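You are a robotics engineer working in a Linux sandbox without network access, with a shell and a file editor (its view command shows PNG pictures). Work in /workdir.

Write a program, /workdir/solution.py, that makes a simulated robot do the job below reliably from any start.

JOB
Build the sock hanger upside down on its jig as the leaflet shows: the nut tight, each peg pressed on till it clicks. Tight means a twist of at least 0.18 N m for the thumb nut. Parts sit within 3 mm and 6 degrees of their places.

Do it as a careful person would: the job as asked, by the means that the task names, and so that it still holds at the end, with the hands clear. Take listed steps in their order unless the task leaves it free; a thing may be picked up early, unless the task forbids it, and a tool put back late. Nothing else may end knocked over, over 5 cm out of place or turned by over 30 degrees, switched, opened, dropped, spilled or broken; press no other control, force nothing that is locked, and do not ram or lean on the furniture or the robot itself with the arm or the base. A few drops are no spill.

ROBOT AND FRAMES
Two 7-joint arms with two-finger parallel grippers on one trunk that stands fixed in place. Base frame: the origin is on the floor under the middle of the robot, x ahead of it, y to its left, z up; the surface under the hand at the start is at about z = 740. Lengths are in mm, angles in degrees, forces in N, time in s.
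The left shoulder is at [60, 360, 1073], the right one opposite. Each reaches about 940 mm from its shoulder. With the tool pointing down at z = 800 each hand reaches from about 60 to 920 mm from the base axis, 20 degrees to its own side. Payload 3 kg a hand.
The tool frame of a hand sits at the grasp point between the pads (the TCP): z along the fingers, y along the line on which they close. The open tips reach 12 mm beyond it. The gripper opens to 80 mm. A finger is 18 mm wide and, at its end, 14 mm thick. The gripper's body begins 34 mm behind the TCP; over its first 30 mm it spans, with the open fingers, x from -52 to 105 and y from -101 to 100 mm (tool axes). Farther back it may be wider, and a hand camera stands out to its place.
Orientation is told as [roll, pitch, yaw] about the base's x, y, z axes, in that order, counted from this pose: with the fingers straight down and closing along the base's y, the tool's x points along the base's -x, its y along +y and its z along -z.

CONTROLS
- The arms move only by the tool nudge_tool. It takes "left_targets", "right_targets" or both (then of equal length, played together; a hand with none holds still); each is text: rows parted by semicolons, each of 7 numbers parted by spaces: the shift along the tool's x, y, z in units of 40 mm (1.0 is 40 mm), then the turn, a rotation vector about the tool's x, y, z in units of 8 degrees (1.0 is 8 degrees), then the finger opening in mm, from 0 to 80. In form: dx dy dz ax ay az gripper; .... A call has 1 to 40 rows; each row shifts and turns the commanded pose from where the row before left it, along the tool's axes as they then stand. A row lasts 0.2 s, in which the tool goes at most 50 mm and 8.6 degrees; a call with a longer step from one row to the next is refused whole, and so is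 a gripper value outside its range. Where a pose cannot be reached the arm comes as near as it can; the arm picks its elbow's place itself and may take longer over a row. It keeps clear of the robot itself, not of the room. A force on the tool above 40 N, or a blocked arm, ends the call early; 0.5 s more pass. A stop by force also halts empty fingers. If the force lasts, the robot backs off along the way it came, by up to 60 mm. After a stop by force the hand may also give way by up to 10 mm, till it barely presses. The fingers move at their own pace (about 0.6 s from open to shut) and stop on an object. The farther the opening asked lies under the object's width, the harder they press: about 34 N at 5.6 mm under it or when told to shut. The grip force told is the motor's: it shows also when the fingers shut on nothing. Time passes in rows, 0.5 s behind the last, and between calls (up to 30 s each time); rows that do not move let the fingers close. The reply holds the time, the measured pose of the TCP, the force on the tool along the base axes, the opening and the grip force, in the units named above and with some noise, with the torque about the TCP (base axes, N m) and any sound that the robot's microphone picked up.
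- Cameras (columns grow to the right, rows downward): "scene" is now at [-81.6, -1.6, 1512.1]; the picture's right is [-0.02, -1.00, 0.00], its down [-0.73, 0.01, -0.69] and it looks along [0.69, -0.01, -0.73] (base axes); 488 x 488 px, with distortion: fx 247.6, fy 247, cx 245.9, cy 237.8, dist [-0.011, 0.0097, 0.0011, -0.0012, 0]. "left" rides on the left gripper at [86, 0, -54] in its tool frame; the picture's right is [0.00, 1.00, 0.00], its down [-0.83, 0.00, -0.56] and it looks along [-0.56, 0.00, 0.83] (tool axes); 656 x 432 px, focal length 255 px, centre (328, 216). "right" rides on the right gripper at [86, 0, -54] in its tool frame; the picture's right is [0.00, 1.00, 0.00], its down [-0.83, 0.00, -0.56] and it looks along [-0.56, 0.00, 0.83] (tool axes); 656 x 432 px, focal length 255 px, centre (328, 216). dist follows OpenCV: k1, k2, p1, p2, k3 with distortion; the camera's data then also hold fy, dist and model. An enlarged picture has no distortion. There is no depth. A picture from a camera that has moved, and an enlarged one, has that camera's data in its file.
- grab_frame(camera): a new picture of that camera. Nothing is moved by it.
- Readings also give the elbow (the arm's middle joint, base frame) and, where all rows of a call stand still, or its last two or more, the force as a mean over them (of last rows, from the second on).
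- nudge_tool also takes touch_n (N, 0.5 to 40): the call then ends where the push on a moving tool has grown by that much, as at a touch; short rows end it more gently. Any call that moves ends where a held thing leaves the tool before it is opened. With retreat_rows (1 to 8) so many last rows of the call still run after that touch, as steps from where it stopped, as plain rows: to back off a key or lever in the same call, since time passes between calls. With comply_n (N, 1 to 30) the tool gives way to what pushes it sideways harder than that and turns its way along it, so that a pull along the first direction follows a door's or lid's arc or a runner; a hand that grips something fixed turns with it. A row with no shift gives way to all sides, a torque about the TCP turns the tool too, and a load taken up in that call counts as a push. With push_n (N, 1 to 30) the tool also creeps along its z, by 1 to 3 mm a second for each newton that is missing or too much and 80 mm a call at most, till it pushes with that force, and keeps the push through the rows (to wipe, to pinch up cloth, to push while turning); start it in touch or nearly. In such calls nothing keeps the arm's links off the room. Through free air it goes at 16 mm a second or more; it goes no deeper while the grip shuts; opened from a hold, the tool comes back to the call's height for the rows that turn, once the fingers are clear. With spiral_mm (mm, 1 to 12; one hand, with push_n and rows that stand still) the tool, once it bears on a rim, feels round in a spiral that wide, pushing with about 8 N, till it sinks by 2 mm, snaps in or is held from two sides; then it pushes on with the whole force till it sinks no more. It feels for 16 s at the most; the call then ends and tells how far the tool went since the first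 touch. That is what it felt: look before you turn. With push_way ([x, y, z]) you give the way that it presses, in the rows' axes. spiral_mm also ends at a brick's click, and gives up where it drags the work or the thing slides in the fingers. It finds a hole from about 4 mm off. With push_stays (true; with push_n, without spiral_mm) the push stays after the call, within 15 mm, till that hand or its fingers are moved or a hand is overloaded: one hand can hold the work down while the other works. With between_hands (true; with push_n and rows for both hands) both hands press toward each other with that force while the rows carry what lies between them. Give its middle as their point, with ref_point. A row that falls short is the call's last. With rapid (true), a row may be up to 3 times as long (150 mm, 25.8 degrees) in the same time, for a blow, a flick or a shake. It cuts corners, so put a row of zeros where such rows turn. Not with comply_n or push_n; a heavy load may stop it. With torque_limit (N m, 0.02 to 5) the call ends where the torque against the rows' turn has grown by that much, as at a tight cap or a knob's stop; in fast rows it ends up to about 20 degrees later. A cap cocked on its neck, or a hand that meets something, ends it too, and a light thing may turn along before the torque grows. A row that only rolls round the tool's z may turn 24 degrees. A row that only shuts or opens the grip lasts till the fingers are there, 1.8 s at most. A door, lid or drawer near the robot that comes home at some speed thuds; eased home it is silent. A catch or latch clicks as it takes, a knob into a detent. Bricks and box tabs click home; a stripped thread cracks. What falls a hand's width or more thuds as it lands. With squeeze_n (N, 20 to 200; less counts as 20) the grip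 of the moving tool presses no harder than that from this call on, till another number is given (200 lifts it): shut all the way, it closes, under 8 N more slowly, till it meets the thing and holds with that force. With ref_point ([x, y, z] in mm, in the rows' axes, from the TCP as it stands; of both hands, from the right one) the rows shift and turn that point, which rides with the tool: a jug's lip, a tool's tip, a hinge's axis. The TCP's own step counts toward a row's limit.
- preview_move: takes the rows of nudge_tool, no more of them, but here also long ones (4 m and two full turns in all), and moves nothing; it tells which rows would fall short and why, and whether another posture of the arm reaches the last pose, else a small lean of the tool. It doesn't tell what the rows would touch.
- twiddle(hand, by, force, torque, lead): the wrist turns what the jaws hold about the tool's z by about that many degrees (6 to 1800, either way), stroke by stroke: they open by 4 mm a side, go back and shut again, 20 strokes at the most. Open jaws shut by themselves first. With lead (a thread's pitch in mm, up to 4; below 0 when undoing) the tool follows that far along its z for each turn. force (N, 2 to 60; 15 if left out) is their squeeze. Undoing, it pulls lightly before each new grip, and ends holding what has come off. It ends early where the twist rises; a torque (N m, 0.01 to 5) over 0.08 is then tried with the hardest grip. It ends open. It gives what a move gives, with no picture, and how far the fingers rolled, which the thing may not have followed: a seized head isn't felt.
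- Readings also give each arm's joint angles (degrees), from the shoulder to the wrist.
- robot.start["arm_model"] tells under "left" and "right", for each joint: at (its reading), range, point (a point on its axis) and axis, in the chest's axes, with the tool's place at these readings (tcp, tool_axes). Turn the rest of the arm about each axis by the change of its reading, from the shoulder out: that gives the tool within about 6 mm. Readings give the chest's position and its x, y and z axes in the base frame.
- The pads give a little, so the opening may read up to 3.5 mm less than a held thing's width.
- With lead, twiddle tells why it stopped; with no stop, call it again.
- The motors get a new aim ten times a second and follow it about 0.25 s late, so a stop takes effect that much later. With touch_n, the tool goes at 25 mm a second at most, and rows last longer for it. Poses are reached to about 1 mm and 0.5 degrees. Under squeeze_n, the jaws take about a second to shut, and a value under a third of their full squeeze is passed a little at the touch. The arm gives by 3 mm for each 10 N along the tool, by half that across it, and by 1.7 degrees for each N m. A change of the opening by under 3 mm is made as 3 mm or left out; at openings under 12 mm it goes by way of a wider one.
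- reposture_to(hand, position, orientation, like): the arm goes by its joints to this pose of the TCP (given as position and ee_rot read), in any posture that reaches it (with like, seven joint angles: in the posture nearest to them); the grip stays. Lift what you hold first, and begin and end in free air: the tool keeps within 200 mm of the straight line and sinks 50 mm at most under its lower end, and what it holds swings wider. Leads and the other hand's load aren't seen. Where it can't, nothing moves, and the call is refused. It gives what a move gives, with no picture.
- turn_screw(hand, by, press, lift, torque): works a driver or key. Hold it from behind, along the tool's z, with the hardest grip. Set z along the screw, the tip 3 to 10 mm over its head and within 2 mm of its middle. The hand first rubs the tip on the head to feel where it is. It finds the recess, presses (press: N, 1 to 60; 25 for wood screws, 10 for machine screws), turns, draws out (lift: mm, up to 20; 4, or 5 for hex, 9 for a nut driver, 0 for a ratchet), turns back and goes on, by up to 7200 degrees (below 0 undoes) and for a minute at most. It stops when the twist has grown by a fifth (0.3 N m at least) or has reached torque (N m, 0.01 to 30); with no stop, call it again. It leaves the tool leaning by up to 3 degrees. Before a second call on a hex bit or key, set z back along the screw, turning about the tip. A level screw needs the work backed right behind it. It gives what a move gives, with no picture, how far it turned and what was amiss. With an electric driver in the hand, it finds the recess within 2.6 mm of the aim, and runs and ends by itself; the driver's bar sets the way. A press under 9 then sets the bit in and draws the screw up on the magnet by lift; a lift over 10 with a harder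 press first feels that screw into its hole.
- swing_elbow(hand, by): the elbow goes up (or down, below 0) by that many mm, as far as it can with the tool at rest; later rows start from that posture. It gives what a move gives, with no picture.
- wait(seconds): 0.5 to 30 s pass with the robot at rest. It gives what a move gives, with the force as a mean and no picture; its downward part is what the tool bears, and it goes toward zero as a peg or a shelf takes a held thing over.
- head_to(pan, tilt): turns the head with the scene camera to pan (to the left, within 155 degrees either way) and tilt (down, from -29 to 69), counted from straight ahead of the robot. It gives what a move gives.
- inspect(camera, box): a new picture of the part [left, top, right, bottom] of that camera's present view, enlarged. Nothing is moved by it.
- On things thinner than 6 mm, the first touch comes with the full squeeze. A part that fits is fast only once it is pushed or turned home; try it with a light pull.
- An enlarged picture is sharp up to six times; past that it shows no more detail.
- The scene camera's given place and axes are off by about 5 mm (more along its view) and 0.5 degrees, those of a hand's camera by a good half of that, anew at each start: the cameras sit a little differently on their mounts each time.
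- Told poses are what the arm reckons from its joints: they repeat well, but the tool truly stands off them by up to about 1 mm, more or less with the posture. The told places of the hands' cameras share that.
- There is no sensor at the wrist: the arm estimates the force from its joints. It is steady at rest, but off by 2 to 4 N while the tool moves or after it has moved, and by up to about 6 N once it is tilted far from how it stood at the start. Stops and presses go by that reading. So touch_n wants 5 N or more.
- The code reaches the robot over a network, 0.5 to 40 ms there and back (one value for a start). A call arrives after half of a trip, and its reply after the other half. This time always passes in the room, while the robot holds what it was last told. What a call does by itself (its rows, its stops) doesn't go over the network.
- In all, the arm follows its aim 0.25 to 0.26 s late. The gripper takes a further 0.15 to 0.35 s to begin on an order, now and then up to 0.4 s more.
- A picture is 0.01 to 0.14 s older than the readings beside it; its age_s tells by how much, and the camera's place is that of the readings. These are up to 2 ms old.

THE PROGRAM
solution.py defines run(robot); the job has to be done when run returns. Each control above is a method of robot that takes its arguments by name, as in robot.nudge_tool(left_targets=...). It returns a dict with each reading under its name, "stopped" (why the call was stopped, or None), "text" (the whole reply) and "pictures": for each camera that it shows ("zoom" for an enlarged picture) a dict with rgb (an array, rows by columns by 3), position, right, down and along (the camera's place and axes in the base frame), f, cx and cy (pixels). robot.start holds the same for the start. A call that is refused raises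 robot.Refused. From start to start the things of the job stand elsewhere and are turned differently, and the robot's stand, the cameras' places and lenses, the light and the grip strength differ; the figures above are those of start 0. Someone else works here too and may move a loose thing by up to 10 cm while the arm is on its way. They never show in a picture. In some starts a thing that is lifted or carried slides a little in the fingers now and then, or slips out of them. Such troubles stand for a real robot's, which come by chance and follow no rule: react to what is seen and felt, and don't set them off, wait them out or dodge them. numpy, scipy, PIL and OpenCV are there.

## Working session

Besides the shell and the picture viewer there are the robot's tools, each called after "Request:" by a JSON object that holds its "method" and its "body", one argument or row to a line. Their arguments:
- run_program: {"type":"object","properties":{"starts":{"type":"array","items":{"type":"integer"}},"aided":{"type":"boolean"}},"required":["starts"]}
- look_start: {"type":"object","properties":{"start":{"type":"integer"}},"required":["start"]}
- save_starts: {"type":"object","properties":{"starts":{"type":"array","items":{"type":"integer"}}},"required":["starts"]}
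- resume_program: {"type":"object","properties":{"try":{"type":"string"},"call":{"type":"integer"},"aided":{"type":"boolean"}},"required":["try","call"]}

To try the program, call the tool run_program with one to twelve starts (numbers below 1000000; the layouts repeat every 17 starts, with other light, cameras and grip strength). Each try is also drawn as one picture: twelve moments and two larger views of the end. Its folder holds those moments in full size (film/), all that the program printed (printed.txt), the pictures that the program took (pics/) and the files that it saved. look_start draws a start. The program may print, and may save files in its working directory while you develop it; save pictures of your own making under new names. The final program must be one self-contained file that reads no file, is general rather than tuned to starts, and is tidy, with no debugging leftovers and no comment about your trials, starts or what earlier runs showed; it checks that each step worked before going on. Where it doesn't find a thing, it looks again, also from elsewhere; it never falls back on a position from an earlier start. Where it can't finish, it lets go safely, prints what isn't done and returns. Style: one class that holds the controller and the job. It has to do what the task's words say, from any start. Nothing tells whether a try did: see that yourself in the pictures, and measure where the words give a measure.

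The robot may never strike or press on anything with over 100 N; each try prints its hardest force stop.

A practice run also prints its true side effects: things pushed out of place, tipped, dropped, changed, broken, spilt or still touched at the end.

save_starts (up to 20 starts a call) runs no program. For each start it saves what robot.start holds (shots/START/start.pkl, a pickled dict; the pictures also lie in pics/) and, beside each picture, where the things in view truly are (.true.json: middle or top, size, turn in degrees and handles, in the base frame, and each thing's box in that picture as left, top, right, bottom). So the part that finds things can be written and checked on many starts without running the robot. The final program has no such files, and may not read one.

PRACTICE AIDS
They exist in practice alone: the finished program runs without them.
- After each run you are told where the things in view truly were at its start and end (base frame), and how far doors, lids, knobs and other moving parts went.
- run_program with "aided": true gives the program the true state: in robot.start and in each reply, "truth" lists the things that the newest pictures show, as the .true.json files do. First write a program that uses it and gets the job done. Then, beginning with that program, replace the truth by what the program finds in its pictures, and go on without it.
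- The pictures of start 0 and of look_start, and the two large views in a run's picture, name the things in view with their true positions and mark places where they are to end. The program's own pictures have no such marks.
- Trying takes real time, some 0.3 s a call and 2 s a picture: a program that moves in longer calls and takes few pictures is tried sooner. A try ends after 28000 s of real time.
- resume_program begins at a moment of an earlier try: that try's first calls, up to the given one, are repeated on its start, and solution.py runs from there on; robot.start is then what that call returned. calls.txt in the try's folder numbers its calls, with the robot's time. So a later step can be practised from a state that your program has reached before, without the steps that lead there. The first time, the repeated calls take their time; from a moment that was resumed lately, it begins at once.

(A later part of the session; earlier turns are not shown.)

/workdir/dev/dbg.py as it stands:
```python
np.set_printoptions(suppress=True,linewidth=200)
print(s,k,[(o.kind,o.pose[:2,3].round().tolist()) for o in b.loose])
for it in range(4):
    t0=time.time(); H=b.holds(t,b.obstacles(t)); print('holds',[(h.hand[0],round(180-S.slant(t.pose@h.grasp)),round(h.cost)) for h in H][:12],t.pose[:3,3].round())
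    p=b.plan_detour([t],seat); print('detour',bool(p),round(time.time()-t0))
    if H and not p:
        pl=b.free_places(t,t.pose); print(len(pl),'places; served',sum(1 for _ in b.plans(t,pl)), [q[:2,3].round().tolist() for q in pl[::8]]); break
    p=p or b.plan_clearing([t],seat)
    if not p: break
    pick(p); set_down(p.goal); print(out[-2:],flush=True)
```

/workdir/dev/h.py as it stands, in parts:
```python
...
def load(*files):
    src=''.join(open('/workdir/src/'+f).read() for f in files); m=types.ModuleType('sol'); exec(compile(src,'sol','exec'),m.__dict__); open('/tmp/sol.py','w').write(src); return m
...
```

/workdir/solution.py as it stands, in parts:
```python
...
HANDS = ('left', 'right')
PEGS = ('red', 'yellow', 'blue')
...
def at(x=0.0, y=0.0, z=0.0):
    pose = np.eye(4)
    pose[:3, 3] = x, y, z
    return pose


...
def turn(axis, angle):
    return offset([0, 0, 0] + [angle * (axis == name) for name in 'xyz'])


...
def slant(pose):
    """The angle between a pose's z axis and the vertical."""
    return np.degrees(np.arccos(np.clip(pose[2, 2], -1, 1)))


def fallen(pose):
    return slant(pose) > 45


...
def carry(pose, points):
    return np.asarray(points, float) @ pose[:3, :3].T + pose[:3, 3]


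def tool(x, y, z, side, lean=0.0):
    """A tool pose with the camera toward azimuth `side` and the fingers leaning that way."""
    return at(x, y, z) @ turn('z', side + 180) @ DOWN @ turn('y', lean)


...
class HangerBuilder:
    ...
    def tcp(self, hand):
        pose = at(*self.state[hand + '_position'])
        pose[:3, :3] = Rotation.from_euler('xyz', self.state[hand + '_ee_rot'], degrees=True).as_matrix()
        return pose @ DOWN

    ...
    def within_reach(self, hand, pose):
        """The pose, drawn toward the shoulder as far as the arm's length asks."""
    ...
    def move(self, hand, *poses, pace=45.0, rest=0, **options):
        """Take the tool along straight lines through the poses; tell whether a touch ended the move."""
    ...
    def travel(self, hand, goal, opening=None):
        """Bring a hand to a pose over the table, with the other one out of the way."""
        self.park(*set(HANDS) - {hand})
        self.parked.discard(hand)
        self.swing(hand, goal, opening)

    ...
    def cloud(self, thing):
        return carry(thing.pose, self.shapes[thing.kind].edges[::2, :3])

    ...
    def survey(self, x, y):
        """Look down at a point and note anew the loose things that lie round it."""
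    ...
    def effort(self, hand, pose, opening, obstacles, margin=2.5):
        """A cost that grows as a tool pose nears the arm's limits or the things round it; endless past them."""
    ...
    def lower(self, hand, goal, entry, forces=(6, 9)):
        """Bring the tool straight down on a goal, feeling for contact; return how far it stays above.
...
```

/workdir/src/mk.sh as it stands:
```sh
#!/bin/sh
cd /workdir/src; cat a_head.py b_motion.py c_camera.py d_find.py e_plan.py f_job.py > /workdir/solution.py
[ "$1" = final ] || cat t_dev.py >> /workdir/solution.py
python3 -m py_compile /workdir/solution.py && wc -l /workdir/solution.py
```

Request:
{"method": "resume_program", "body": {
  "try": "030_start4",
  "call": 670,
  "aided": true
}}

```text
start 4: the program ran to its end; ended at 1346 s after 37 calls; force stops 0; side effects: hanger yellow3 is still touched; picture: runs/031_start4/film.png
truly, at the start (base frame, mm): hanger arm middle [591.0, 186.0, 749.0], turned -80.0 degrees; hanger arm middle [669.0, 144.0, 749.0], turned -109.0 degrees; hanger arm middle [744.0, 221.0, 749.0], turned -95.0 degrees; hanger arm middle [827.0, 179.0, 749.0], turned -95.0 degrees; clamp disc middle [938.0, 282.0, 746.0], turned -58.0 degrees; yellow hanger peg middle [685.0, -258.0, 779.0], turned -95.0 degrees; blue hanger peg middle [724.0, -322.0, 779.0], turned -95.0 degrees; yellow hanger peg middle [678.0, -348.0, 779.0], turned -95.0 degrees; blue hanger peg middle [729.0, -262.0, 779.0], turned -95.0 degrees; yellow hanger peg middle [719.0, -382.0, 779.0], turned -95.0 degrees; blue hanger peg middle [683.0, -288.0, 779.0], turned -95.0 degrees; yellow hanger peg middle [727.0, -292.0, 779.0], turned -95.0 degrees; blue hanger peg middle [675.0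, -378.0, 779.0], turned -95.0 degrees; thumb nut middle [882.0, 117.0, 746.0], turned -69.0 degrees; red hanger peg middle [680.0, -318.0, 779.0], turned -95.0 degrees; hanger hub middle [775.0, -20.0, 806.0], turned -90.0 degrees
truly, at the end (base frame, mm): hanger arm middle [775.0, -86.0, 825.0], turned -90.0 degrees; hanger arm middle [706.0, -17.0, 825.0], turned -180.0 degrees; hanger arm middle [774.0, 51.0, 825.0], turned 91.0 degrees; hanger arm middle [843.0, -16.0, 825.0], turned 2.0 degrees; clamp disc middle [774.0, -18.0, 832.0], turned -56.0 degrees; yellow hanger peg middle [773.0, 56.0, 855.0], turned -90.0 degrees; blue hanger peg middle [814.0, -188.0, 747.0], turned 24.0 degrees; yellow hanger peg middle [733.0, -133.0, 746.0], turned -140.0 degrees; blue hanger peg middle [635.0, -195.0, 746.0], turned -48.0 degrees; yellow hanger peg middle [776.0, -285.0, 747.0], turned 62.0 degrees; blue hanger peg middle [679.0, -190.0, 747.0], turned -135.0 degrees; yellow hanger peg middle [779.0, -171.0, 746.0], turned -48.0 degrees; blue hanger peg middle [676.0, -378.0, 779.0], turned -95.0 degrees; thumb nut middle [775.0, -17.0, 844.0], turned -112.0 degrees; red hanger peg middle [816.0, -137.0, 746.0], turned -171.0 degrees; hanger hub middle [775.0, -17.0, 806.0], turned -90.0 degrees
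[([733, -133, 746], -140.0), ([635, -195, 746], -48.0), ([776, -285, 747], 62.0), ([679, -190, 747], -135.0), ([776, -177, 746], -46.0)]
0 10 44 [18. 18.  0.] moved [13.7 15.8 -0.6] [-12.0, -6.7, 5.4]
[([814, -188, 747], 24.0), ([733, -133, 746], -140.0), ([635, -195, 746], -48.0), ([776, -285, 747], 62.0), ([679, -190, 747], -135.0), ([774, -174, 746], -42.0), ([816, -137, 746], -171.0)]
)
         ~~~^^^^^^^^^
  File "solution.py", line 1394, in job
    b.move(hand, *[here] * 6, at(*way) @ here, pace=3, push_n=force, push_way=list(-here[2, :3]))
    ~~~~~~^^^^^^^^^^^^^^^^^^^^^^^^^^^^^^^^^^^^^^^^^^^^^^^^^^^^^^^^^^^^^^^^^^^^^^^^^^^^^^^^^^^^^^^
  File "solution.py", line 1308, in g
    try: r = f(*a, **k)
             ~^^^^^^^^^
  File "solution.py", line 255, in move
    raise RuntimeError('the %s arm fell short of a pose' % hand)
RuntimeError: the right arm fell short of a pose
```

```bash
cd /workdir/src; cat > t_exp.py <<'E'

RESUME = ('025_start4', 214)


def job(b, note):
    b.tight = True; b.loose = []; b.parked = {'left'}; b.opening['right'] = 80
    def tru(p): return [([round(x) for x in t['centre']], t['yaw']) for t in b.robot.grab_frame(camera='right')['truth'] if 'peg' in t['name'] and t['centre'][2] < 760 and 'board' not in t['name'] and norm(np.array(t['centre'][:2]) - p[:2]) < 45]
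    b.survey(700, -200)
    spot = np.array([660, -180.])
    for trial, (force, length, where, leans, cross) in enumerate(((7, 30, 28, (0,), 0), (7, -30, 28, (44,), 0), (12, 30, 28, (44,), 0), (7, -30, 6, (22,), 0), (7, 30, 28, (22,), 1))):
        thing = min([t for t in b.loose if t.kind in PEGS and fallen(t.pose)], key=lambda t: norm(carry(t.pose, [0, 0, 28])[:2] - spot))
        obstacles, body = b.obstacles(thing), b.cloud(thing)
        spot = carry(thing.pose, [0, 0, 28])[:2]; before = tru(spot)
        top = np.r_[carry(thing.pose, [0, 0, where])[:2], body[:, 2].max()]
        presses = []
        for hand, side, lean, finger in product(HANDS[1:], range(0, 360, 10), leans, (47, -47)):
            pose = tool(0, 0, 0, side, lean)
            pose = at(*top - carry(pose, [-5.5 * np.sign(lean), finger, 12])) @ pose
            presses.append((b.effort(hand, pose, 80, obstacles, 4) + lean / 40, hand, pose, side, lean))
        c, hand, start, side, lean = min(presses, key=lambda p: p[0])
        if c == np.inf: print('none'); continue
        way = thing.pose[:3, 2] * [1, 1, 0] * length
        if cross: way = carry(turn('z', 90), way)
        b.travel(hand, b.within_reach(hand, at(z=30) @ start), 80)
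        b.lower(hand, at(z=-2) @ start, 2, (6,))
        here = b.tcp(hand); b.pressing.clear()
        try: b.move(hand, *[here] * 6, at(*way) @ here, pace=3, push_n=force, push_way=list(-here[2, :3]))
        except RuntimeError: print('short', [(k, v) for k, v in b.state.items() if 'reach' in k])
        print(trial, side, lean, 's%d' % slant(thing.pose), way.round(), 'moved', (b.tcp(hand) - here)[:3, 3].round(1), b.state['right_force'])
        b.pressing.clear()
        b.move(hand, b.within_reach(hand, at(z=30) @ b.tcp(hand)), pace=10)
        b.survey(*spot); print('   ', before, '->', tru(spot + way[:2] / 2))
E
./mk.sh; cat t_exp.py >> ../solution.py
```

```text
1371 /workdir/solution.py
```

Request:
{"method": "resume_program", "body": {
  "try": "027_start4",
  "call": 302,
  "aided": true
}}

```text
start 4: the program ran to its end; ended at 773 s after 102 calls; force stops 0; side effects: none; picture: runs/032_start4/film.png
truly, at the start (base frame, mm): hanger arm middle [591.0, 186.0, 749.0], turned -80.0 degrees; hanger arm middle [669.0, 144.0, 749.0], turned -109.0 degrees; hanger arm middle [744.0, 221.0, 749.0], turned -95.0 degrees; hanger arm middle [827.0, 179.0, 749.0], turned -95.0 degrees; clamp disc middle [938.0, 282.0, 746.0], turned -58.0 degrees; yellow hanger peg middle [685.0, -258.0, 779.0], turned -95.0 degrees; blue hanger peg middle [724.0, -322.0, 779.0], turned -95.0 degrees; yellow hanger peg middle [678.0, -348.0, 779.0], turned -95.0 degrees; blue hanger peg middle [729.0, -262.0, 779.0], turned -95.0 degrees; yellow hanger peg middle [719.0, -382.0, 779.0], turned -95.0 degrees; blue hanger peg middle [683.0, -288.0, 779.0], turned -95.0 degrees; yellow hanger peg middle [727.0, -292.0, 779.0], turned -95.0 degrees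; blue hanger peg middle [675.0, -378.0, 779.0], turned -95.0 degrees; thumb nut middle [882.0, 117.0, 746.0], turned -69.0 degrees; red hanger peg middle [680.0, -318.0, 779.0], turned -95.0 degrees; hanger hub middle [775.0, -20.0, 806.0], turned -90.0 degrees
truly, at the end (base frame, mm): hanger arm middle [775.0, -89.0, 825.0], turned -90.0 degrees; hanger arm middle [706.0, -21.0, 825.0], turned -179.0 degrees; hanger arm middle [774.0, 48.0, 825.0], turned 91.0 degrees; hanger arm middle [844.0, -19.0, 825.0], turned 2.0 degrees; clamp disc middle [775.0, -21.0, 832.0], turned -55.0 degrees; yellow hanger peg middle [695.0, -126.0, 769.0], turned -143.0 degrees; blue hanger peg middle [774.0, -206.0, 769.0], turned -156.0 degrees; yellow hanger peg middle [733.0, -133.0, 746.0], turned -140.0 degrees; blue hanger peg middle [650.0, -191.0, 746.0], turned -51.0 degrees; yellow hanger peg middle [719.0, -382.0, 779.0], turned -95.0 degrees; blue hanger peg middle [669.0, -200.0, 747.0], turned -126.0 degrees; yellow hanger peg middle [776.0, -177.0, 746.0], turned -46.0 degrees; blue hanger peg middle [676.0, -378.0, 779.0], turned -95.0 degrees; thumb nut middle [775.0, -21.0, 844.0], turned -112.0 degrees; red hanger peg middle [729.0, -213.0, 746.0], turned -54.0 degrees; peg board middle [703.0, -320.0, 749.0], turned -95.0 degrees
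0 230 0 s90 [-22. -21.  -0.] moved [-20.8 -19.6  -0.1] [2.4, 3.0, 7.2]
    [([674, -170, 746], -46.0), ([680, -189, 747], -135.0)] -> [([653, -189, 746], -47.0), ([680, -189, 747], -135.0)]
1 120 44 s95 [-21. -21.   0.] moved [-20.7 -21.    1. ] [-2.6, 4.1, 7.4]
    [([653, -189, 746], -47.0), ([680, -189, 747], -135.0)] -> [([653, -189, 746], -47.0), ([672, -197, 747], -136.0)]
2 130 44 s95 [21. 21. -0.] moved [21.8 21.9 -7. ] [-4.6, 1.8, 8.2]
    [([653, -189, 746], -47.0), ([672, -197, 747], -136.0)] -> [([653, -189, 746], -47.0), ([672, -197, 747], -136.0)]
3 310 22 s95 [-21. -21.   0.] moved [-22.5 -20.7  -9.5] [2.1, 1.8, 3.6]
    [([653, -189, 746], -47.0), ([672, -197, 747], -136.0)] -> [([653, -189, 746], -46.0), ([669, -199, 747], -128.0)]
4 310 22 s95 [-23.  18.   0.] moved [-24.1  18.2  -6.2] [0.6, 1.6, 4.6]
    [([653, -189, 746], -46.0), ([669, -199, 747], -128.0)] -> [([650, -191, 746], -51.0), ([669, -200, 747], -126.0)]
```

```bash
cd /workdir/runs; for r in 023_start3 023_start9 023_start13 025_start5; do echo $r; grep -A12 DRAG $r/trace.txt | grep -E "DRAG|survey" | cut -c1-200; grep -B1 DRAG $r/trace.txt | grep -v DRAG | cut -c1-200; done; grep -E "move" 032_start4/trace.txt | sed -n '5,16p' | cut -c1-150
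```

```text
023_start3
[196] DRAG left [901.6, 147.3, 765.1][172.6, -0.0, 51.1] [ 0. 70.  0.] 3.3
[196] PLAN nut left cost 4.0 [904.0, 170.0, 740.0] -> [776.0, -20.0, 846.0] grasp [0.0, 0.0, 16.0] lean 33 open 40
023_start9
[222] DRAG left [787.4, 106.3, 763.7][86.3, -102.9, 42.1] [ 0. 70.  0.] 4.0
[238] DRAG left [787.4, 106.3, 763.7][86.3, -102.9, 42.1] [ 0. 70.  0.] 4.0
[252] survey 833 162 ['nut 831 83 740 y0 s0 q0.49']
[252] DRAG left [834.6, 130.4, 764.8][0.0, 170.0, -0.0] [35. 61.  0.] 4.9
[222] PLAN nut left cost 3.0 [833.0, 162.0, 740.0] -> [774.0, -21.0, 846.0] grasp [0.0, 0.0, 15.0] lean 10 open 40
--
[238] PLAN nut left cost 3.0 [833.0, 162.0, 740.0] -> [774.0, -21.0, 846.0] grasp [0.0, 0.0, 15.0] lean 10 open 40
--
[252] PLAN nut left cost 3.8 [866.0, 144.0, 740.0] -> [774.0, -21.0, 846.0] grasp [0.0, 0.0, 16.0] lean 20 open 40
023_start13
[227] DRAG left [876.8, 122.6, 765.2][176.7, -0.0, 34.3] [ 0. 70.  0.] 3.9
[227] PLAN nut left cost 3.8 [876.0, 146.0, 740.0] -> [775.0, -20.0, 846.0] grasp [0.0, 0.0, 16.0] lean 20 open 40
025_start5
[11]   move r 624.5 [709.4, -200.8, 779.7] [-0.3, -1.1, 0.7]   F [-0.5, 1.4, 1.9] w 79.6  q [29, 46, -16, 97, 19, 39, -48]
[12]   move r 626.0 [709.2, -199.0, 768.0] [-0.5, 0.7, 0.0]   F [-0.9, 0.8, 2.6] w 79.6  q [29, 48, -16, 96, 19, 38, -47]
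[13]   move r 627.3 [710.0, -200.0, 768.0] [0.3, -0.3, 0.0]   F [-0.3, 0.9, 2.9] w 79.6  q [28, 48, -16, 96, 19, 38, -47]
[14]   move r 628.6 [709.9, -200.1, 768.5] [0.2, -0.4, 0.5]   F [0.6, 0.8, 2.8] w 79.6  q [28, 48, -16, 96, 19, 38, -48]
[15]   move r 629.9 [709.9, -199.5, 767.3] [0.2, 0.2, -0.7]   F [-0.1, 1.9, 2.2] w 79.6  q [28, 48, -16, 96, 19, 38, -48]
[16]   move r 631.0 [710.1, -199.2, 763.8] [0.2, 0.3, 2.3] 6  F [-0.8, 1.3, 6.2] w 79.6  q [28, 48, -15, 96, 19, 38, -48]
[17]   move r 634.7 [689.3, -218.8, 763.7] [0.9, 1.1, -0.1]   F [2.4, 3.0, 7.2] w 79.4  q [27, 45, -15, 103, 20, 35, -50]
[18]   move r 635.8 [687.7, -220.2, 789.8] [-1.6, -1.4, -3.9]   F [0.6, 1.6, 1.0] w 79.6  q [28, 42, -16, 104, 18, 37, -49]
[19]   move r 636.9 [687.5, -220.4, 896.1] [-0.2, -0.2, 0.4]   F [0.9, 0.0, 1.1] w 79.6  q [30, 30, -19, 106, 13, 47, -46]
[20]   move r 641.5 [629.3, -182.8, 954.7] [0.5, 0.6, -0.3]   F [0.2, 0.4, 0.4] w 79.6  q [6, 11, 9, 136, -11, 3, -171]
[21]   move r 642.6 [629.1, -183.8, 955.4] [0.3, -0.4, 0.4]   F [-0.6, 2.4, 1.1] w 79.6  q [6, 11, 10, 136, -11, 4, -171]
[29]   move r 657.9 [639.7, -217.1, 896.1] [-0.4, -0.1, 0.1]   F [-3.6, 3.0, 1.7] w 79.6  q [18, 34, -17, 99, 48, 80, 38]
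```

```bash
cd /workdir/runs; awk '{n=substr($1,2)+0; if(n>=215 && n<=275) print}' 023_start9/trace.txt | cut -c1-170 | grep -vE "hold|measure" | head -60; grep -c DRAG 025_start5/trace.txt
```

```text
[215]   move l 329.9 [775.2, -20.8, 845.9] [0.0, -0.8, 1.9] 6  F [2.3, 3.9, 5.1] w 18.6  q [8, 58, 22, 82, -53, 9, -147]
[215]  lower 0.4
[216]   move l 330.7 [775.0, -20.8, 846.1] [-0.2, 0.0, 0.2]   F [3.8, 3.7, 3.2] w 18.6  q [8, 58, 22, 82, -52, 9, -147]
[217]   move l 331.6 [775.0, -20.8, 846.0]    F [3.3, 2.8, 2.9] w 28.5  q [8, 58, 22, 82, -53, 9, -147]
[218]   move l 332.7 [774.9, -20.8, 854.7] [-0.1, 0.0, -1.3]   F [3.3, 1.4, -0.3] w 28.5  q [7, 56, 22, 82, -52, 10, -148]
[219]   move l 333.8 [774.5, -21.3, 903.0] [-0.4, -0.5, 0.8]   F [3.8, 2.6, 1.5] w 28.5  q [4, 52, 27, 85, -50, 13, -150]
[220]   move l 335.1 [754.4, -6.2, 902.7] [0.5, 0.5, -0.3]   F [3.2, 1.4, 1.9] w 28.5  q [4, 47, 24, 92, -52, 10, -146]
[221]  locate hub [773.8, -20.9, 816.0][0.0, -0.0, -0.5]
[222] STEP nut
[222] PLAN nut left cost 3.0 [833.0, 162.0, 740.0] -> [774.0, -21.0, 846.0] grasp [0.0, 0.0, 15.0] lean 10 open 40
[222] DRAG left [787.4, 106.3, 763.7][86.3, -102.9, 42.1] [ 0. 70.  0.] 4.0
[224]   move l 351.3 [786.8, 106.8, 896.4] [-0.6, 0.5, 0.9]   F [-0.9, 3.2, -1.4] w 79.5  q [1, 57, 13, 65, 45, 68, 67]
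[225]   move l 353.1 [787.7, 105.8, 793.0] [0.3, -0.5, -0.7]   F [-1.8, 0.2, -3.4] w 79.5  q [2, 69, 13, 58, 45, 65, 63]
[226]   move l 354.1 [787.5, 106.4, 777.9] [0.1, 0.1, 0.2]   F [-1.3, 0.7, -3.1] w 79.5  q [2, 71, 13, 56, 45, 65, 63]
[227]   move l 355.6 [788.3, 106.6, 767.2] [0.9, 0.3, 0.5]   F [-0.6, 0.1, -1.9] w 79.5  q [2, 73, 13, 54, 45, 65, 62]
[228]   move l 356.9 [786.9, 106.8, 766.9] [-0.5, 0.5, 0.2]   F [-1.4, 0.5, -1.5] w 79.5  q [2, 73, 13, 55, 45, 65, 62]
[229]   move l 358.3 [787.0, 106.4, 766.5] [-0.4, 0.1, -0.2]   F [-1.7, 1.1, -0.3] w 79.5  q [2, 73, 13, 54, 44, 66, 62]
[230]   move l 359.5 [788.6, 105.8, 766.3] [1.6, -0.6, 6.1] 6 STOP F [-3.0, 0.3, -2.3] w 79.5  q [2, 73, 13, 54, 45, 65, 62]
[230]  lower 4.6
[231]   move l 363.6 [786.7, 171.0, 754.3] [-1.9, -4.8, -12.0]   F [-2.8, -10.6, 10.1] w 79.5  q [-3, 73, 12, 56, 44, 68, 58]
[232]   move l 364.9 [786.7, 176.7, 778.7] [0.0, 5.7, -5.6]   F [-0.7, 1.9, -2.4] w 79.5  q [-3, 69, 12, 60, 44, 68, 59]
[233]   move l 366.0 [787.1, 176.4, 895.6] [0.4, -0.3, 0.1]   F [-2.7, 1.2, -3.1] w 79.5  q [-4, 55, 12, 68, 44, 72, 64]
[235]   move l 378.3 [787.0, 173.8, 954.6] [-0.1, 0.0, -0.4]   F [2.8, 1.6, 2.1] w 79.5  q [-15, 37, 31, 99, -41, 22, -154]
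[236]   move l 379.4 [787.1, 173.8, 954.5] [0.0, 0.0, -0.5]   F [2.8, 3.1, 2.2] w 79.5  q [-15, 37, 31, 100, -41, 21, -153]
[238] survey 833 162 ['nut 832 92 740 y-3 s0 q0.59']
[238] PLAN nut left cost 3.0 [833.0, 162.0, 740.0] -> [774.0, -21.0, 846.0] grasp [0.0, 0.0, 15.0] lean 10 open 40
[238] DRAG left [787.4, 106.3, 763.7][86.3, -102.9, 42.1] [ 0. 70.  0.] 4.0
[240]   move l 394.9 [786.8, 105.8, 895.7] [-0.6, -0.5, 0.2]   F [-0.6, 1.3, -2.5] w 79.5  q [0, 57, 14, 65, 44, 68, 68]
[241]   move l 396.6 [787.9, 106.8, 793.3] [0.5, 0.5, -0.4]   F [-2.8, 1.3, -3.3] w 79.5  q [1, 69, 14, 58, 44, 65, 63]
[242]   move l 397.5 [787.2, 105.7, 778.3] [-0.2, -0.6, 0.6]   F [-1.6, 1.1, -1.5] w 79.5  q [1, 71, 14, 57, 44, 64, 63]
[243]   move l 399.0 [787.5, 106.5, 767.3] [0.1, 0.2, 0.6]   F [-1.3, 0.6, -2.5] w 79.5  q [2, 73, 14, 55, 43, 65, 63]
[244]   move l 400.1 [788.3, 106.6, 766.1] [0.8, 0.1, 5.9] 6 STOP F [-1.6, 0.2, 0.3] w 79.5  q [2, 73, 14, 54, 43, 65, 63]
[244]  lower 4.4
[245]   move l 404.2 [787.3, 170.3, 754.3] [-1.0, -6.3, -11.8]   F [-3.5, -8.3, 8.1] w 79.5  q [-4, 73, 13, 56, 43, 68, 59]
[246]   move l 405.4 [787.4, 175.4, 779.5] [0.1, 5.1, -4.8]   F [-1.9, -0.3, -4.4] w 79.5  q [-4, 69, 13, 60, 43, 68, 59]
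[247]   move l 406.6 [787.1, 175.7, 896.5] [-0.3, 0.3, 0.5]   F [-1.9, 2.5, -2.0] w 79.5  q [-5, 56, 14, 67, 43, 72, 64]
[249]   move l 418.9 [787.4, 172.9, 954.9] [0.3, -0.9, -0.1]   F [3.6, 3.6, 1.2] w 79.5  q [-15, 38, 32, 99, -42, 22, -152]
[250]   move l 420.0 [787.5, 173.6, 954.9] [0.4, -0.2, -0.1]   F [2.7, 1.0, 0.5] w 79.5  q [-15, 38, 32, 99, -42, 22, -152]
[252] survey 833 162 ['nut 831 83 740 y0 s0 q0.49']
[252] PLAN nut left cost 3.8 [866.0, 144.0, 740.0] -> [774.0, -21.0, 846.0] grasp [0.0, 0.0, 16.0] lean 20 open 40
[252] DRAG left [834.6, 130.4, 764.8][0.0, 170.0, -0.0] [35. 61.  0.] 4.9
[253]   move l 427.9 [834.1, 129.5, 896.2] [-0.5, -0.9, -0.1]   F [3.1, -0.8, -0.6] w 79.5  q [18, 55, -2, 62, -1, 53, 18]
[254]   move l 429.6 [834.6, 131.0, 794.7] [-0.0, 0.6, -0.1]   F [0.8, -1.1, 0.4] w 79.5  q [18, 66, -2, 58, -1, 47, 18]
[255]   move l 430.5 [835.1, 129.9, 779.7] [0.5, -0.5, 0.9]   F [3.1, 0.2, -1.3] w 79.5  q [18, 68, -2, 57, -1, 46, 19]
[256]   move l 432.0 [834.1, 130.8, 766.7] [-0.5, 0.4, -1.1]   F [2.5, 0.5, 1.6] w 79.5  q [18, 69, -2, 56, -2, 45, 19]
[257]   move l 433.5 [834.5, 130.9, 768.6] [-0.1, 0.5, 0.8]   F [3.4, 0.6, 0.3] w 79.5  q [18, 69, -2, 56, -2, 46, 18]
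[258]   move l 434.8 [834.3, 130.3, 767.4] [-0.3, -0.1, -0.4]   F [2.8, 1.6, 0.9] w 79.5  q [18, 69, -2, 56, -2, 46, 18]
[259]   move l 436.3 [835.4, 129.5, 764.9] [1.1, -0.8, 3.6] 6 STOP F [2.4, -1.1, -0.8] w 79.5  q [18, 69, -2, 56, -1, 45, 19]
[259]  lower 2.1
[260]   move l 440.6 [870.1, 190.0, 764.7] [-0.3, -0.1, -0.2]   F [0.4, -2.0, 6.4] w 79.5  q [13, 78, -1, 40, 0, 52, 13]
[261]   move l 441.7 [868.7, 191.3, 789.9] [-1.4, 1.3, -4.8]   F [3.4, 1.3, -0.8] w 79.5  q [13, 73, -2, 45, -1, 52, 13]
[262]   move l 443.0 [869.6, 191.4, 897.1] [0.9, 0.1, 0.8]   F [3.2, 1.3, -0.6] w 79.5  q [13, 62, -2, 50, -1, 58, 13]
[263]   move l 449.6 [820.7, 156.6, 954.2] [-0.2, 0.4, -0.8]   F [4.4, 3.2, 1.3] w 79.5  q [-12, 43, 31, 89, -40, 26, -155]
[264]   move l 450.7 [821.2, 156.2, 955.1] [0.3, 0.0, 0.1]   F [1.9, 2.2, 1.4] w 79.5  q [-12, 43, 31, 89, -40, 26, -156]
[266] survey 866 144 ['nut 867 138 740 y-2 s0 q0.85']
[266] PLAN nut left cost 3.8 [868.0, 139.0, 740.0] -> [774.0, -21.0, 846.0] grasp [0.0, 0.0, 16.0] lean 20 open 40
[267]   move l 453.1 [867.6, 138.8, 897.0] [-0.1, -0.1, 0.3]   F [2.5, 3.4, 0.9] w 39.5  q [0, 60, 26, 61, -36, 46, -150]
[268]   move l 454.9 [867.7, 138.5, 800.4] [0.0, -0.4, -0.4]   F [3.1, 1.0, 0.8] w 39.5  q [3, 70, 23, 55, -38, 41, -149]
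[270]   move l 456.0 [868.1, 138.9, 772.9] [-0.0, 0.1, 1.1]   F [2.4, -0.8, 2.4] w 39.5  q [3, 74, 24, 53, -38, 39, -154]
[271]   move l 457.9 [868.5, 139.1, 755.1] [0.4, 0.3, -0.7] 6  F [2.0, 1.7, 2.3] w 39.5  q [3, 77, 24, 50, -38, 39, -154]
0
```

```bash
cd /workdir/dev; cat > /tmp/a.py <<'E'
import pickle,numpy as np
for run,i in (('030_start4',330),('030_start4',342)):
    d=pickle.load(open('/workdir/runs/%s/log.pkl'%run,'rb'))
    n,kw,r=d['log'][i]; print([(k,v) for k,v in r.items() if 'reach' in k], r['right_joint angles'])
print(d['start']['arm_model']['right']['range'])
E
python3 /tmp/a.py | cut -c1-400; cat t_lie.py; ls ../runs/030_start4/pics | wc -l;  ls ../runs/030_start4/pics | tail -5
```

```text
[('right hand out of reach, approached as far as the arm can', 'row 15 (row 15: joint 6 at its end (1 is at the shoulder); short by 3.0 mm and 0.0 degrees)')] [21.2, 52.0, -9.1, 117.0, -14.6, -33.7, -166.0]
[('right hand out of reach, approached as far as the arm can', 'row 14 (row 14: joint 6 at its end (1 is at the shoulder); short by 1.0 mm and 0.0 degrees)')] [15.3, 51.6, -0.9, 117.1, -8.0, -32.7, -176.3]
[[-164.0, 164.0], [-99.0, 99.0], [-164.0, 164.0], [6.0, 174.0], [-164.0, 164.0], [-33.0, 179.0], [-209.0, 119.0]]
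from t_plan import *
rng=np.random.default_rng(int(sys.argv[1]))
for n in range(int(sys.argv[2])):
    s=rng.integers(17); b=world(s); hub=b.hub
    for a in (270,90,0,180): b.built.append(NS(kind='arm',pose=hub.pose@turn('z',a)@at(69),parent=hub))
    b.built+= [NS(kind='disc',pose=hub.pose@at(z=10),parent=hub),NS(kind='nut',pose=hub.pose@at(z=22),parent=hub),NS(kind='red',pose=hub.pose@at(z=36),parent=hub)]
    pegs=[t for t in b.loose if t.kind in S.PEGS]; c=np.mean([t.pose[:2,3] for t in pegs],0)
    board=NS(kind='board',pose=at(*c,740)@turn('z',S.azimuth(pegs[0].pose[:2,0])))
    k=rng.integers(1,9); order=sorted(pegs,key=lambda t:S.PEGS.index(t.kind)); b.loose=[board]+order[k+1:]; me=order[k]
    for i in range(k-1):
        arm=b.built[2+i%4]; b.built.append(NS(kind='yellow',pose=arm.pose@at((5,49)[i//4],0,10),parent=arm))
    seat=b.built[2+(k-1)%4].pose@at((5,49)[(k-1)//4],0,10)
    form=b.shapes['red']
    while True:
        p=me.pose[:2,3]+rng.random()*0.6*(hub.pose[:2,3]-me.pose[:2,3])+rng.normal(0,30,2)
        on=(abs(S.carry(S.inv(board.pose),[*p,0]))[:2]<(80,42)).all()
        rest=S.resting_poses('red')[1+(rng.random()<float(__import__("os").environ.get("EDGE",0.2)))][0]
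        t=NS(kind=me.kind,pose=at(*p,750 if on else 740)@turn('z',rng.random()*360)@rest@at(z=-28))
        O=np.vstack([b.cloud(o) for o in b.built+b.loose if not(on and o is board)])
        if S.cKDTree(O).query(b.cloud(t))[0].min()>2 and not b.behind(b.cloud(t)-b.jig.pose[:3,3],np.array([0,0,5000.]),b.shapes['jig']).any(): break
    b.loose.append(t); out=[]; t0=time.time()
    def pick(p): b.forget(p.thing); b.held=p.thing; out.append('%s%d>%d:%.0f'%(p.hand[0].upper(),round(180-S.slant(p.thing.pose@p.grasp)),round(180-S.slant(p.goal@p.grasp)),p.cost))
    def set_down(pl): t=b.held; b.held=None; t.pose=pl; b.loose.append(t); out.append(('LAY' if S.fallen(pl) else 'STAND')+str(pl[:2,3].round()))
    def drag(p): p.thing.pose=at(*p.way)@p.thing.pose; out.append('DRAG%s/%.0f'%(p.way[:2].round(),p.cost))
    b.pick=pick; b.set_down=set_down; b.drag=drag; b.install=lambda *a:out.append('ok'); b.search=lambda k:[o for o in b.loose if o.kind==k and (o is t or not ONLY)]; ONLY=True
    if len(sys.argv)>3:
        if n!=int(sys.argv[3]): continue
        exec(open("dbg.py").read()); break
    try: b.fit_part(t.kind,hub,S.inv(hub.pose)@seat)
    except RuntimeError as e: out.append(str(e))
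    print(s,k,p.round(),'board' if on else '','%.0fs'%(time.time()-t0),*out,flush=True)
326
987_zoom.png
998_right.json
998_right.png
999_zoom.json
999_zoom.png
```

```bash
cd /workdir/runs/030_start4/pics; ls | grep right.png | sort -n | tail -3; python3 -c "
from PIL import Image
import glob
f=sorted(glob.glob('*_right.png'),key=lambda s:int(s.split('_')[0]))[-1]
im=Image.open(f); print(im.size)
im.crop((400,170,640,340)).resize((960,680),Image.LANCZOS).save('/tmp/v.png')"
```

```text
1136_right.png
1152_right.png
1165_right.png
(656, 432)
```

View /tmp/v.png

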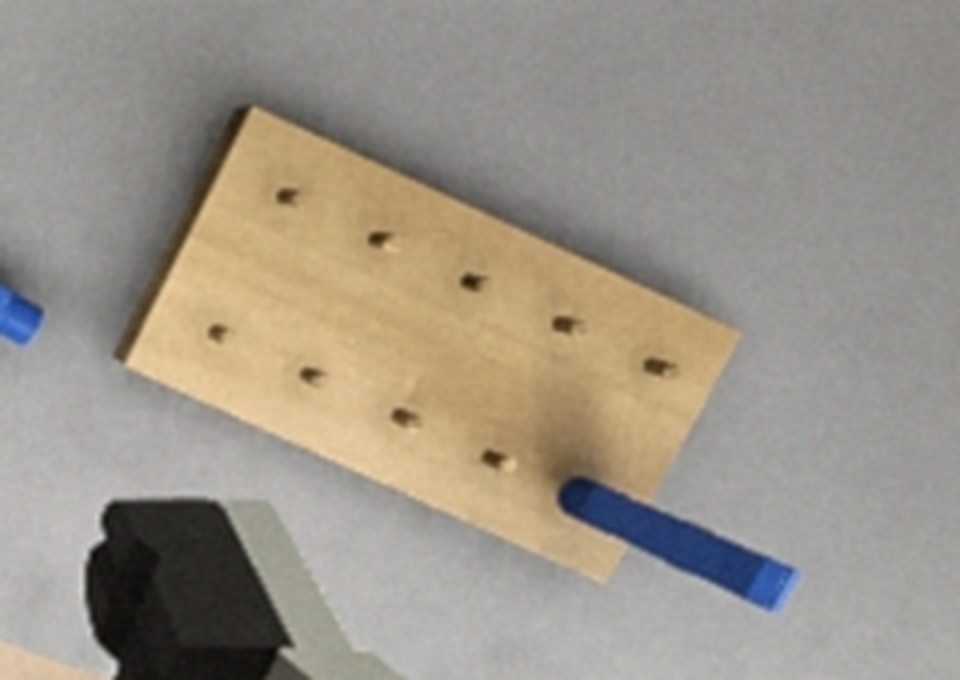

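```bash
cd /workdir/runs; grep -l -i "slipped" */printed.txt */trace.txt 2>/dev/null | sort -u; cd ../dev; cat > /tmp/a.py <<'E'
import pickle,numpy as np,glob
for f in sorted(glob.glob('/workdir/runs/*/log.pkl')):
    try: d=pickle.load(open(f,'rb'))
    except Exception as e: continue
    log=d['log'] if isinstance(d,dict) else d
    for i,l in enumerate(log):
        r=l[2]
        if isinstance(r,dict) and 'left the tool' in str(r.get('stopped')):
            h='left' if 'left_targets' in l[1] else 'right'
            prev=[x[2] for x in log[max(0,i-6):i] if isinstance(x[2],dict) and h+'_position' in x[2]]
            print(f.split('/')[3],i,[ (p[h+'_position'],p[h+'_grip_width']) for p in prev[-2:]],r[h+'_position'],r.get('heard'))
E
python3 /tmp/a.py | cut -c1-250; ls /workdir/runs | tr '\n' ' '
```

```text
017_start0/printed.txt
017_start0/trace.txt
023_start3/printed.txt
023_start3/trace.txt
025_start5/printed.txt
025_start5/trace.txt
002_start0 003_start0 004_start0 006_start0 007_start0 008_start0 009_start0 010_start0 011_start0 012_start0 013_start0 014_start0 015_start1 015_start10 015_start14 015_start2 015_start5 015_start6 015_start7 015_start9 016_start9 017_start0 018_start0 018_start13 018_start9 019_start0 020_start0 021_start0 022_start0 022_start13 023_start13 023_start3 023_start9 024_start3 025_start1 025_start2 025_start4 025_start5 026_start5 027_start4 028_start0 029_start0 030_start4 031_start4 032_start4 Traceback (most recent call last):
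  File "/tmp/a.py", line 7, in <module>
    r=l[2]
      ~^^^
KeyError: 2
```

```bash
cd /workdir/runs; for r in 017_start0 023_start3 025_start5; do echo == $r; grep -B4 -A8 -m1 "slipped" $r/trace.txt | grep -E "move|PLAN|survey|!!" | cut -c1-230; done; cat 0*/printed.txt | grep Trouble | sort | uniq -c
```

```text
== 017_start0
[83]   move l 135.3 [693.5, 148.7, 753.1]    F [0.3, -0.8, 4.1] w 15.0  q [30, 49, -13, 96, 16, 37, -68]
[84]   move l 136.7 [693.0, 148.7, 768.9] [-0.5, 0.0, -0.2]   F [1.3, -2.1, 0.3] w 15.0  q [31, 47, -13, 97, 16, 38, -67]
[85]   move l 138.0 [693.2, 149.7, 897.5] [0.2, 1.0, 0.3]   F [-0.6, -2.0, -0.8] w 15.0  q [34, 33, -17, 99, 12, 50, -65]
[86] !! move the arm slipped out of the fingers
[87]   move l 140.1 [701.7, 138.8, 898.1]    F [-0.9, -2.6, 2.4] w 10.1  q [35, 35, -19, 96, 14, 51, -53]
[88]   move l 144.7 [656.9, 155.0, 954.7] [-0.1, 1.0, -0.3]   F [1.7, 0.7, 3.2] w 79.6  q [10, 15, 7, 129, -10, 6, -172]
[89]   move l 145.9 [656.8, 153.7, 955.0] [-0.2, -0.3, 0.0]   F [1.1, 0.8, 2.3] w 79.6  q [10, 15, 7, 129, -10, 6, -172]
[96] survey 701 139 ['disc 880 286 740 y3 s0 q0.66', 'nut 894 129 740 y-6 s0 q0.44', 'arm 802 126 739 y-82 s0 q0.88', 'arm 701 125 739 y-71 s0 q0.82']
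[96] PLAN arm left cost 4.1 [702.0, 126.0, 740.0] -> [775.0, 48.0, 816.0] grasp [-22.0, 0.0, 14.0] lean 0 open 27
[97]   move l 152.9 [695.2, 147.1, 896.2] [0.3, 0.4, 0.9]   F [1.0, -2.2, 2.8] w 27.4  q [34, 34, -17, 99, 13, 49, -61]
[98]   move l 154.7 [694.8, 146.3, 798.4] [-0.1, -0.4, -0.5]   F [0.8, -2.4, 3.2] w 27.4  q [33, 44, -16, 98, 17, 40, -64]
[100]   move l 156.0 [694.6, 147.0, 770.1] [-0.0, 0.2, 0.6]   F [-1.1, -2.5, 2.6] w 27.4  q [32, 47, -15, 97, 17, 38, -63]
== 023_start3
[459]   move r 826.2 [784.9, -273.8, 801.3] [-0.0, 0.0, -0.7] 6  F [2.4, -2.1, -1.3] w 21.4  q [-3, 67, 5, 52, 24, 80, 51]
[460]   move r 827.3 [785.1, -273.8, 801.8]    F [3.5, -1.9, -1.7] w 12.2  q [-3, 68, 5, 51, 24, 80, 51]
[461]   move r 828.7 [785.1, -273.7, 816.9] [0.0, 0.1, -0.9]   F [2.8, -0.8, -1.9] w 12.2  q [-3, 66, 5, 52, 24, 81, 52]
[462] !! move the blue peg slipped out of the fingers
[463]   move r 831.3 [785.1, -274.3, 955.7]    F [1.0, -0.5, -2.9] w 9.9  q [-3, 56, 5, 51, 24, 92, 56]
[464]   move r 838.6 [737.8, -280.7, 955.3] [-0.5, -0.8, 0.3]   F [1.1, -0.8, -0.1] w 79.9  q [-24, 26, 29, 116, -41, 14, -150]
[465]   move r 839.8 [739.2, -279.3, 954.4] [0.9, 0.6, -0.6]   F [0.9, -0.9, 1.1] w 79.9  q [-25, 26, 30, 116, -40, 14, -151]
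[468] survey 785 -274 ['board 765 -285 740 y121 s0 q0.96', 'blue 753 -221 750 y120 s0 q0.93', 'blue 784 -273 750 y123 s0 q0.83', 'blue 731 -270 750 y-56 s0 q0.76']
[468] PLAN blue right cost 6.6 [785.0, -273.0, 750.0] -> [773.0, 96.0, 826.0] grasp [0.0, 0.0, 52.0] lean 33 open 22.8
[470]   move r 853.0 [784.0, -273.2, 945.3] [-0.6, -0.1, 0.8]   F [1.8, -3.4, -0.9] w 22.8  q [-3, 58, 4, 48, 23, 94, 54]
[471]   move r 854.8 [785.4, -272.7, 846.8] [0.8, 0.4, -0.2]   F [1.4, -2.4, -2.2] w 22.8  q [-3, 65, 4, 49, 23, 86, 51]
[473]   move r 856.0 [784.5, -273.2, 817.2] [-0.7, -0.5, -0.8]   F [0.4, -3.3, 1.0] w 22.8  q [-2, 66, 4, 51, 24, 82, 50]
== 025_start5
[35]   move r 65.6 [640.2, 221.7, 755.1] [0.0, 0.9, -0.5] 6  F [-2.1, 0.0, 0.3] w 26.6  q [36, 77, 17, 45, -14, 49, -25]
[36]   move r 66.8 [640.2, 221.8, 755.1]    F [-2.0, 0.0, 0.4] w 14.8  q [36, 77, 17, 45, -14, 49, -25]
[37]   move r 68.1 [640.4, 223.1, 770.5] [0.2, 1.3, -0.6]   F [-0.6, -0.9, -0.9] w 14.8  q [36, 75, 18, 47, -14, 49, -25]
[38] !! move the arm slipped out of the fingers
[39]   move r 70.3 [640.9, 223.1, 898.4]    F [-0.2, 0.4, 0.7] w 14.8 thud q [34, 61, 19, 54, -12, 57, -24]
[40]   move r 76.9 [432.1, -431.3, 1050.6] [2.1, -1.3, 0.6]   F [-2.1, 0.3, 1.8] w 79.4  q [-12, -29, 1, 150, 0, 58, -11]
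[41]   move r 78.0 [430.4, -430.0, 1049.7] [0.4, 0.0, -0.3]   F [-1.4, 1.1, 0.7] w 79.4  q [-12, -29, 1, 151, 0, 58, -11]
[42]   move l 83.6 [594.6, 233.1, 956.5] [-0.1, -0.1, 1.5]   F [-2.4, 0.6, 1.1] w 80.2  q [16, 4, -2, 146, 2, 0, -181]
[43]   move l 84.7 [594.6, 232.8, 954.9] [-0.1, -0.4, -0.1]   F [-2.2, 0.2, 0.2] w 80.2  q [16, 4, -2, 146, 2, 0, -181]
[52] survey 640 222 ['arm 765 235 739 y-95 s0 q0.91', 'arm 713 284 740 y-92 s0 q0.88', 'arm 645 235 740 y-108 s0 q0.85']
[52] PLAN arm right cost 7.0 [645.0, 235.0, 740.0] -> [775.0, -89.0, 816.0] grasp [16.0, 0.0, 16.0] lean 12 open 27
[54]   move l 98.8 [429.3, 429.8, 1050.1] [-0.7, -0.2, 0.1]   F [-1.2, 1.7, 0.9] w 80.2  q [-21, -30, 10, 151, 6, 58, -15]
      7 Trouble: no disc was found
      3 Trouble: no way was found to take the yellow peg
      4 Trouble: something lies where the blue peg was to be set down
      6 Trouble: the arm did not go home
      3 Trouble: the arm is not where it was seen
      1 Trouble: the arm on the jig could not be measured
      2 Trouble: the arm slipped out of the fingers
      5 Trouble: the blue peg did not go home
      1 Trouble: the blue peg slipped out of the fingers
      1 Trouble: the disc does not sit right
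      1 Trouble: the hand met something on its way to the nut
      2 Trouble: the right arm fell short of a pose
      1 Trouble: the yellow peg cannot be brought to its seat as it is held
      6 Trouble: the yellow peg did not go home
```

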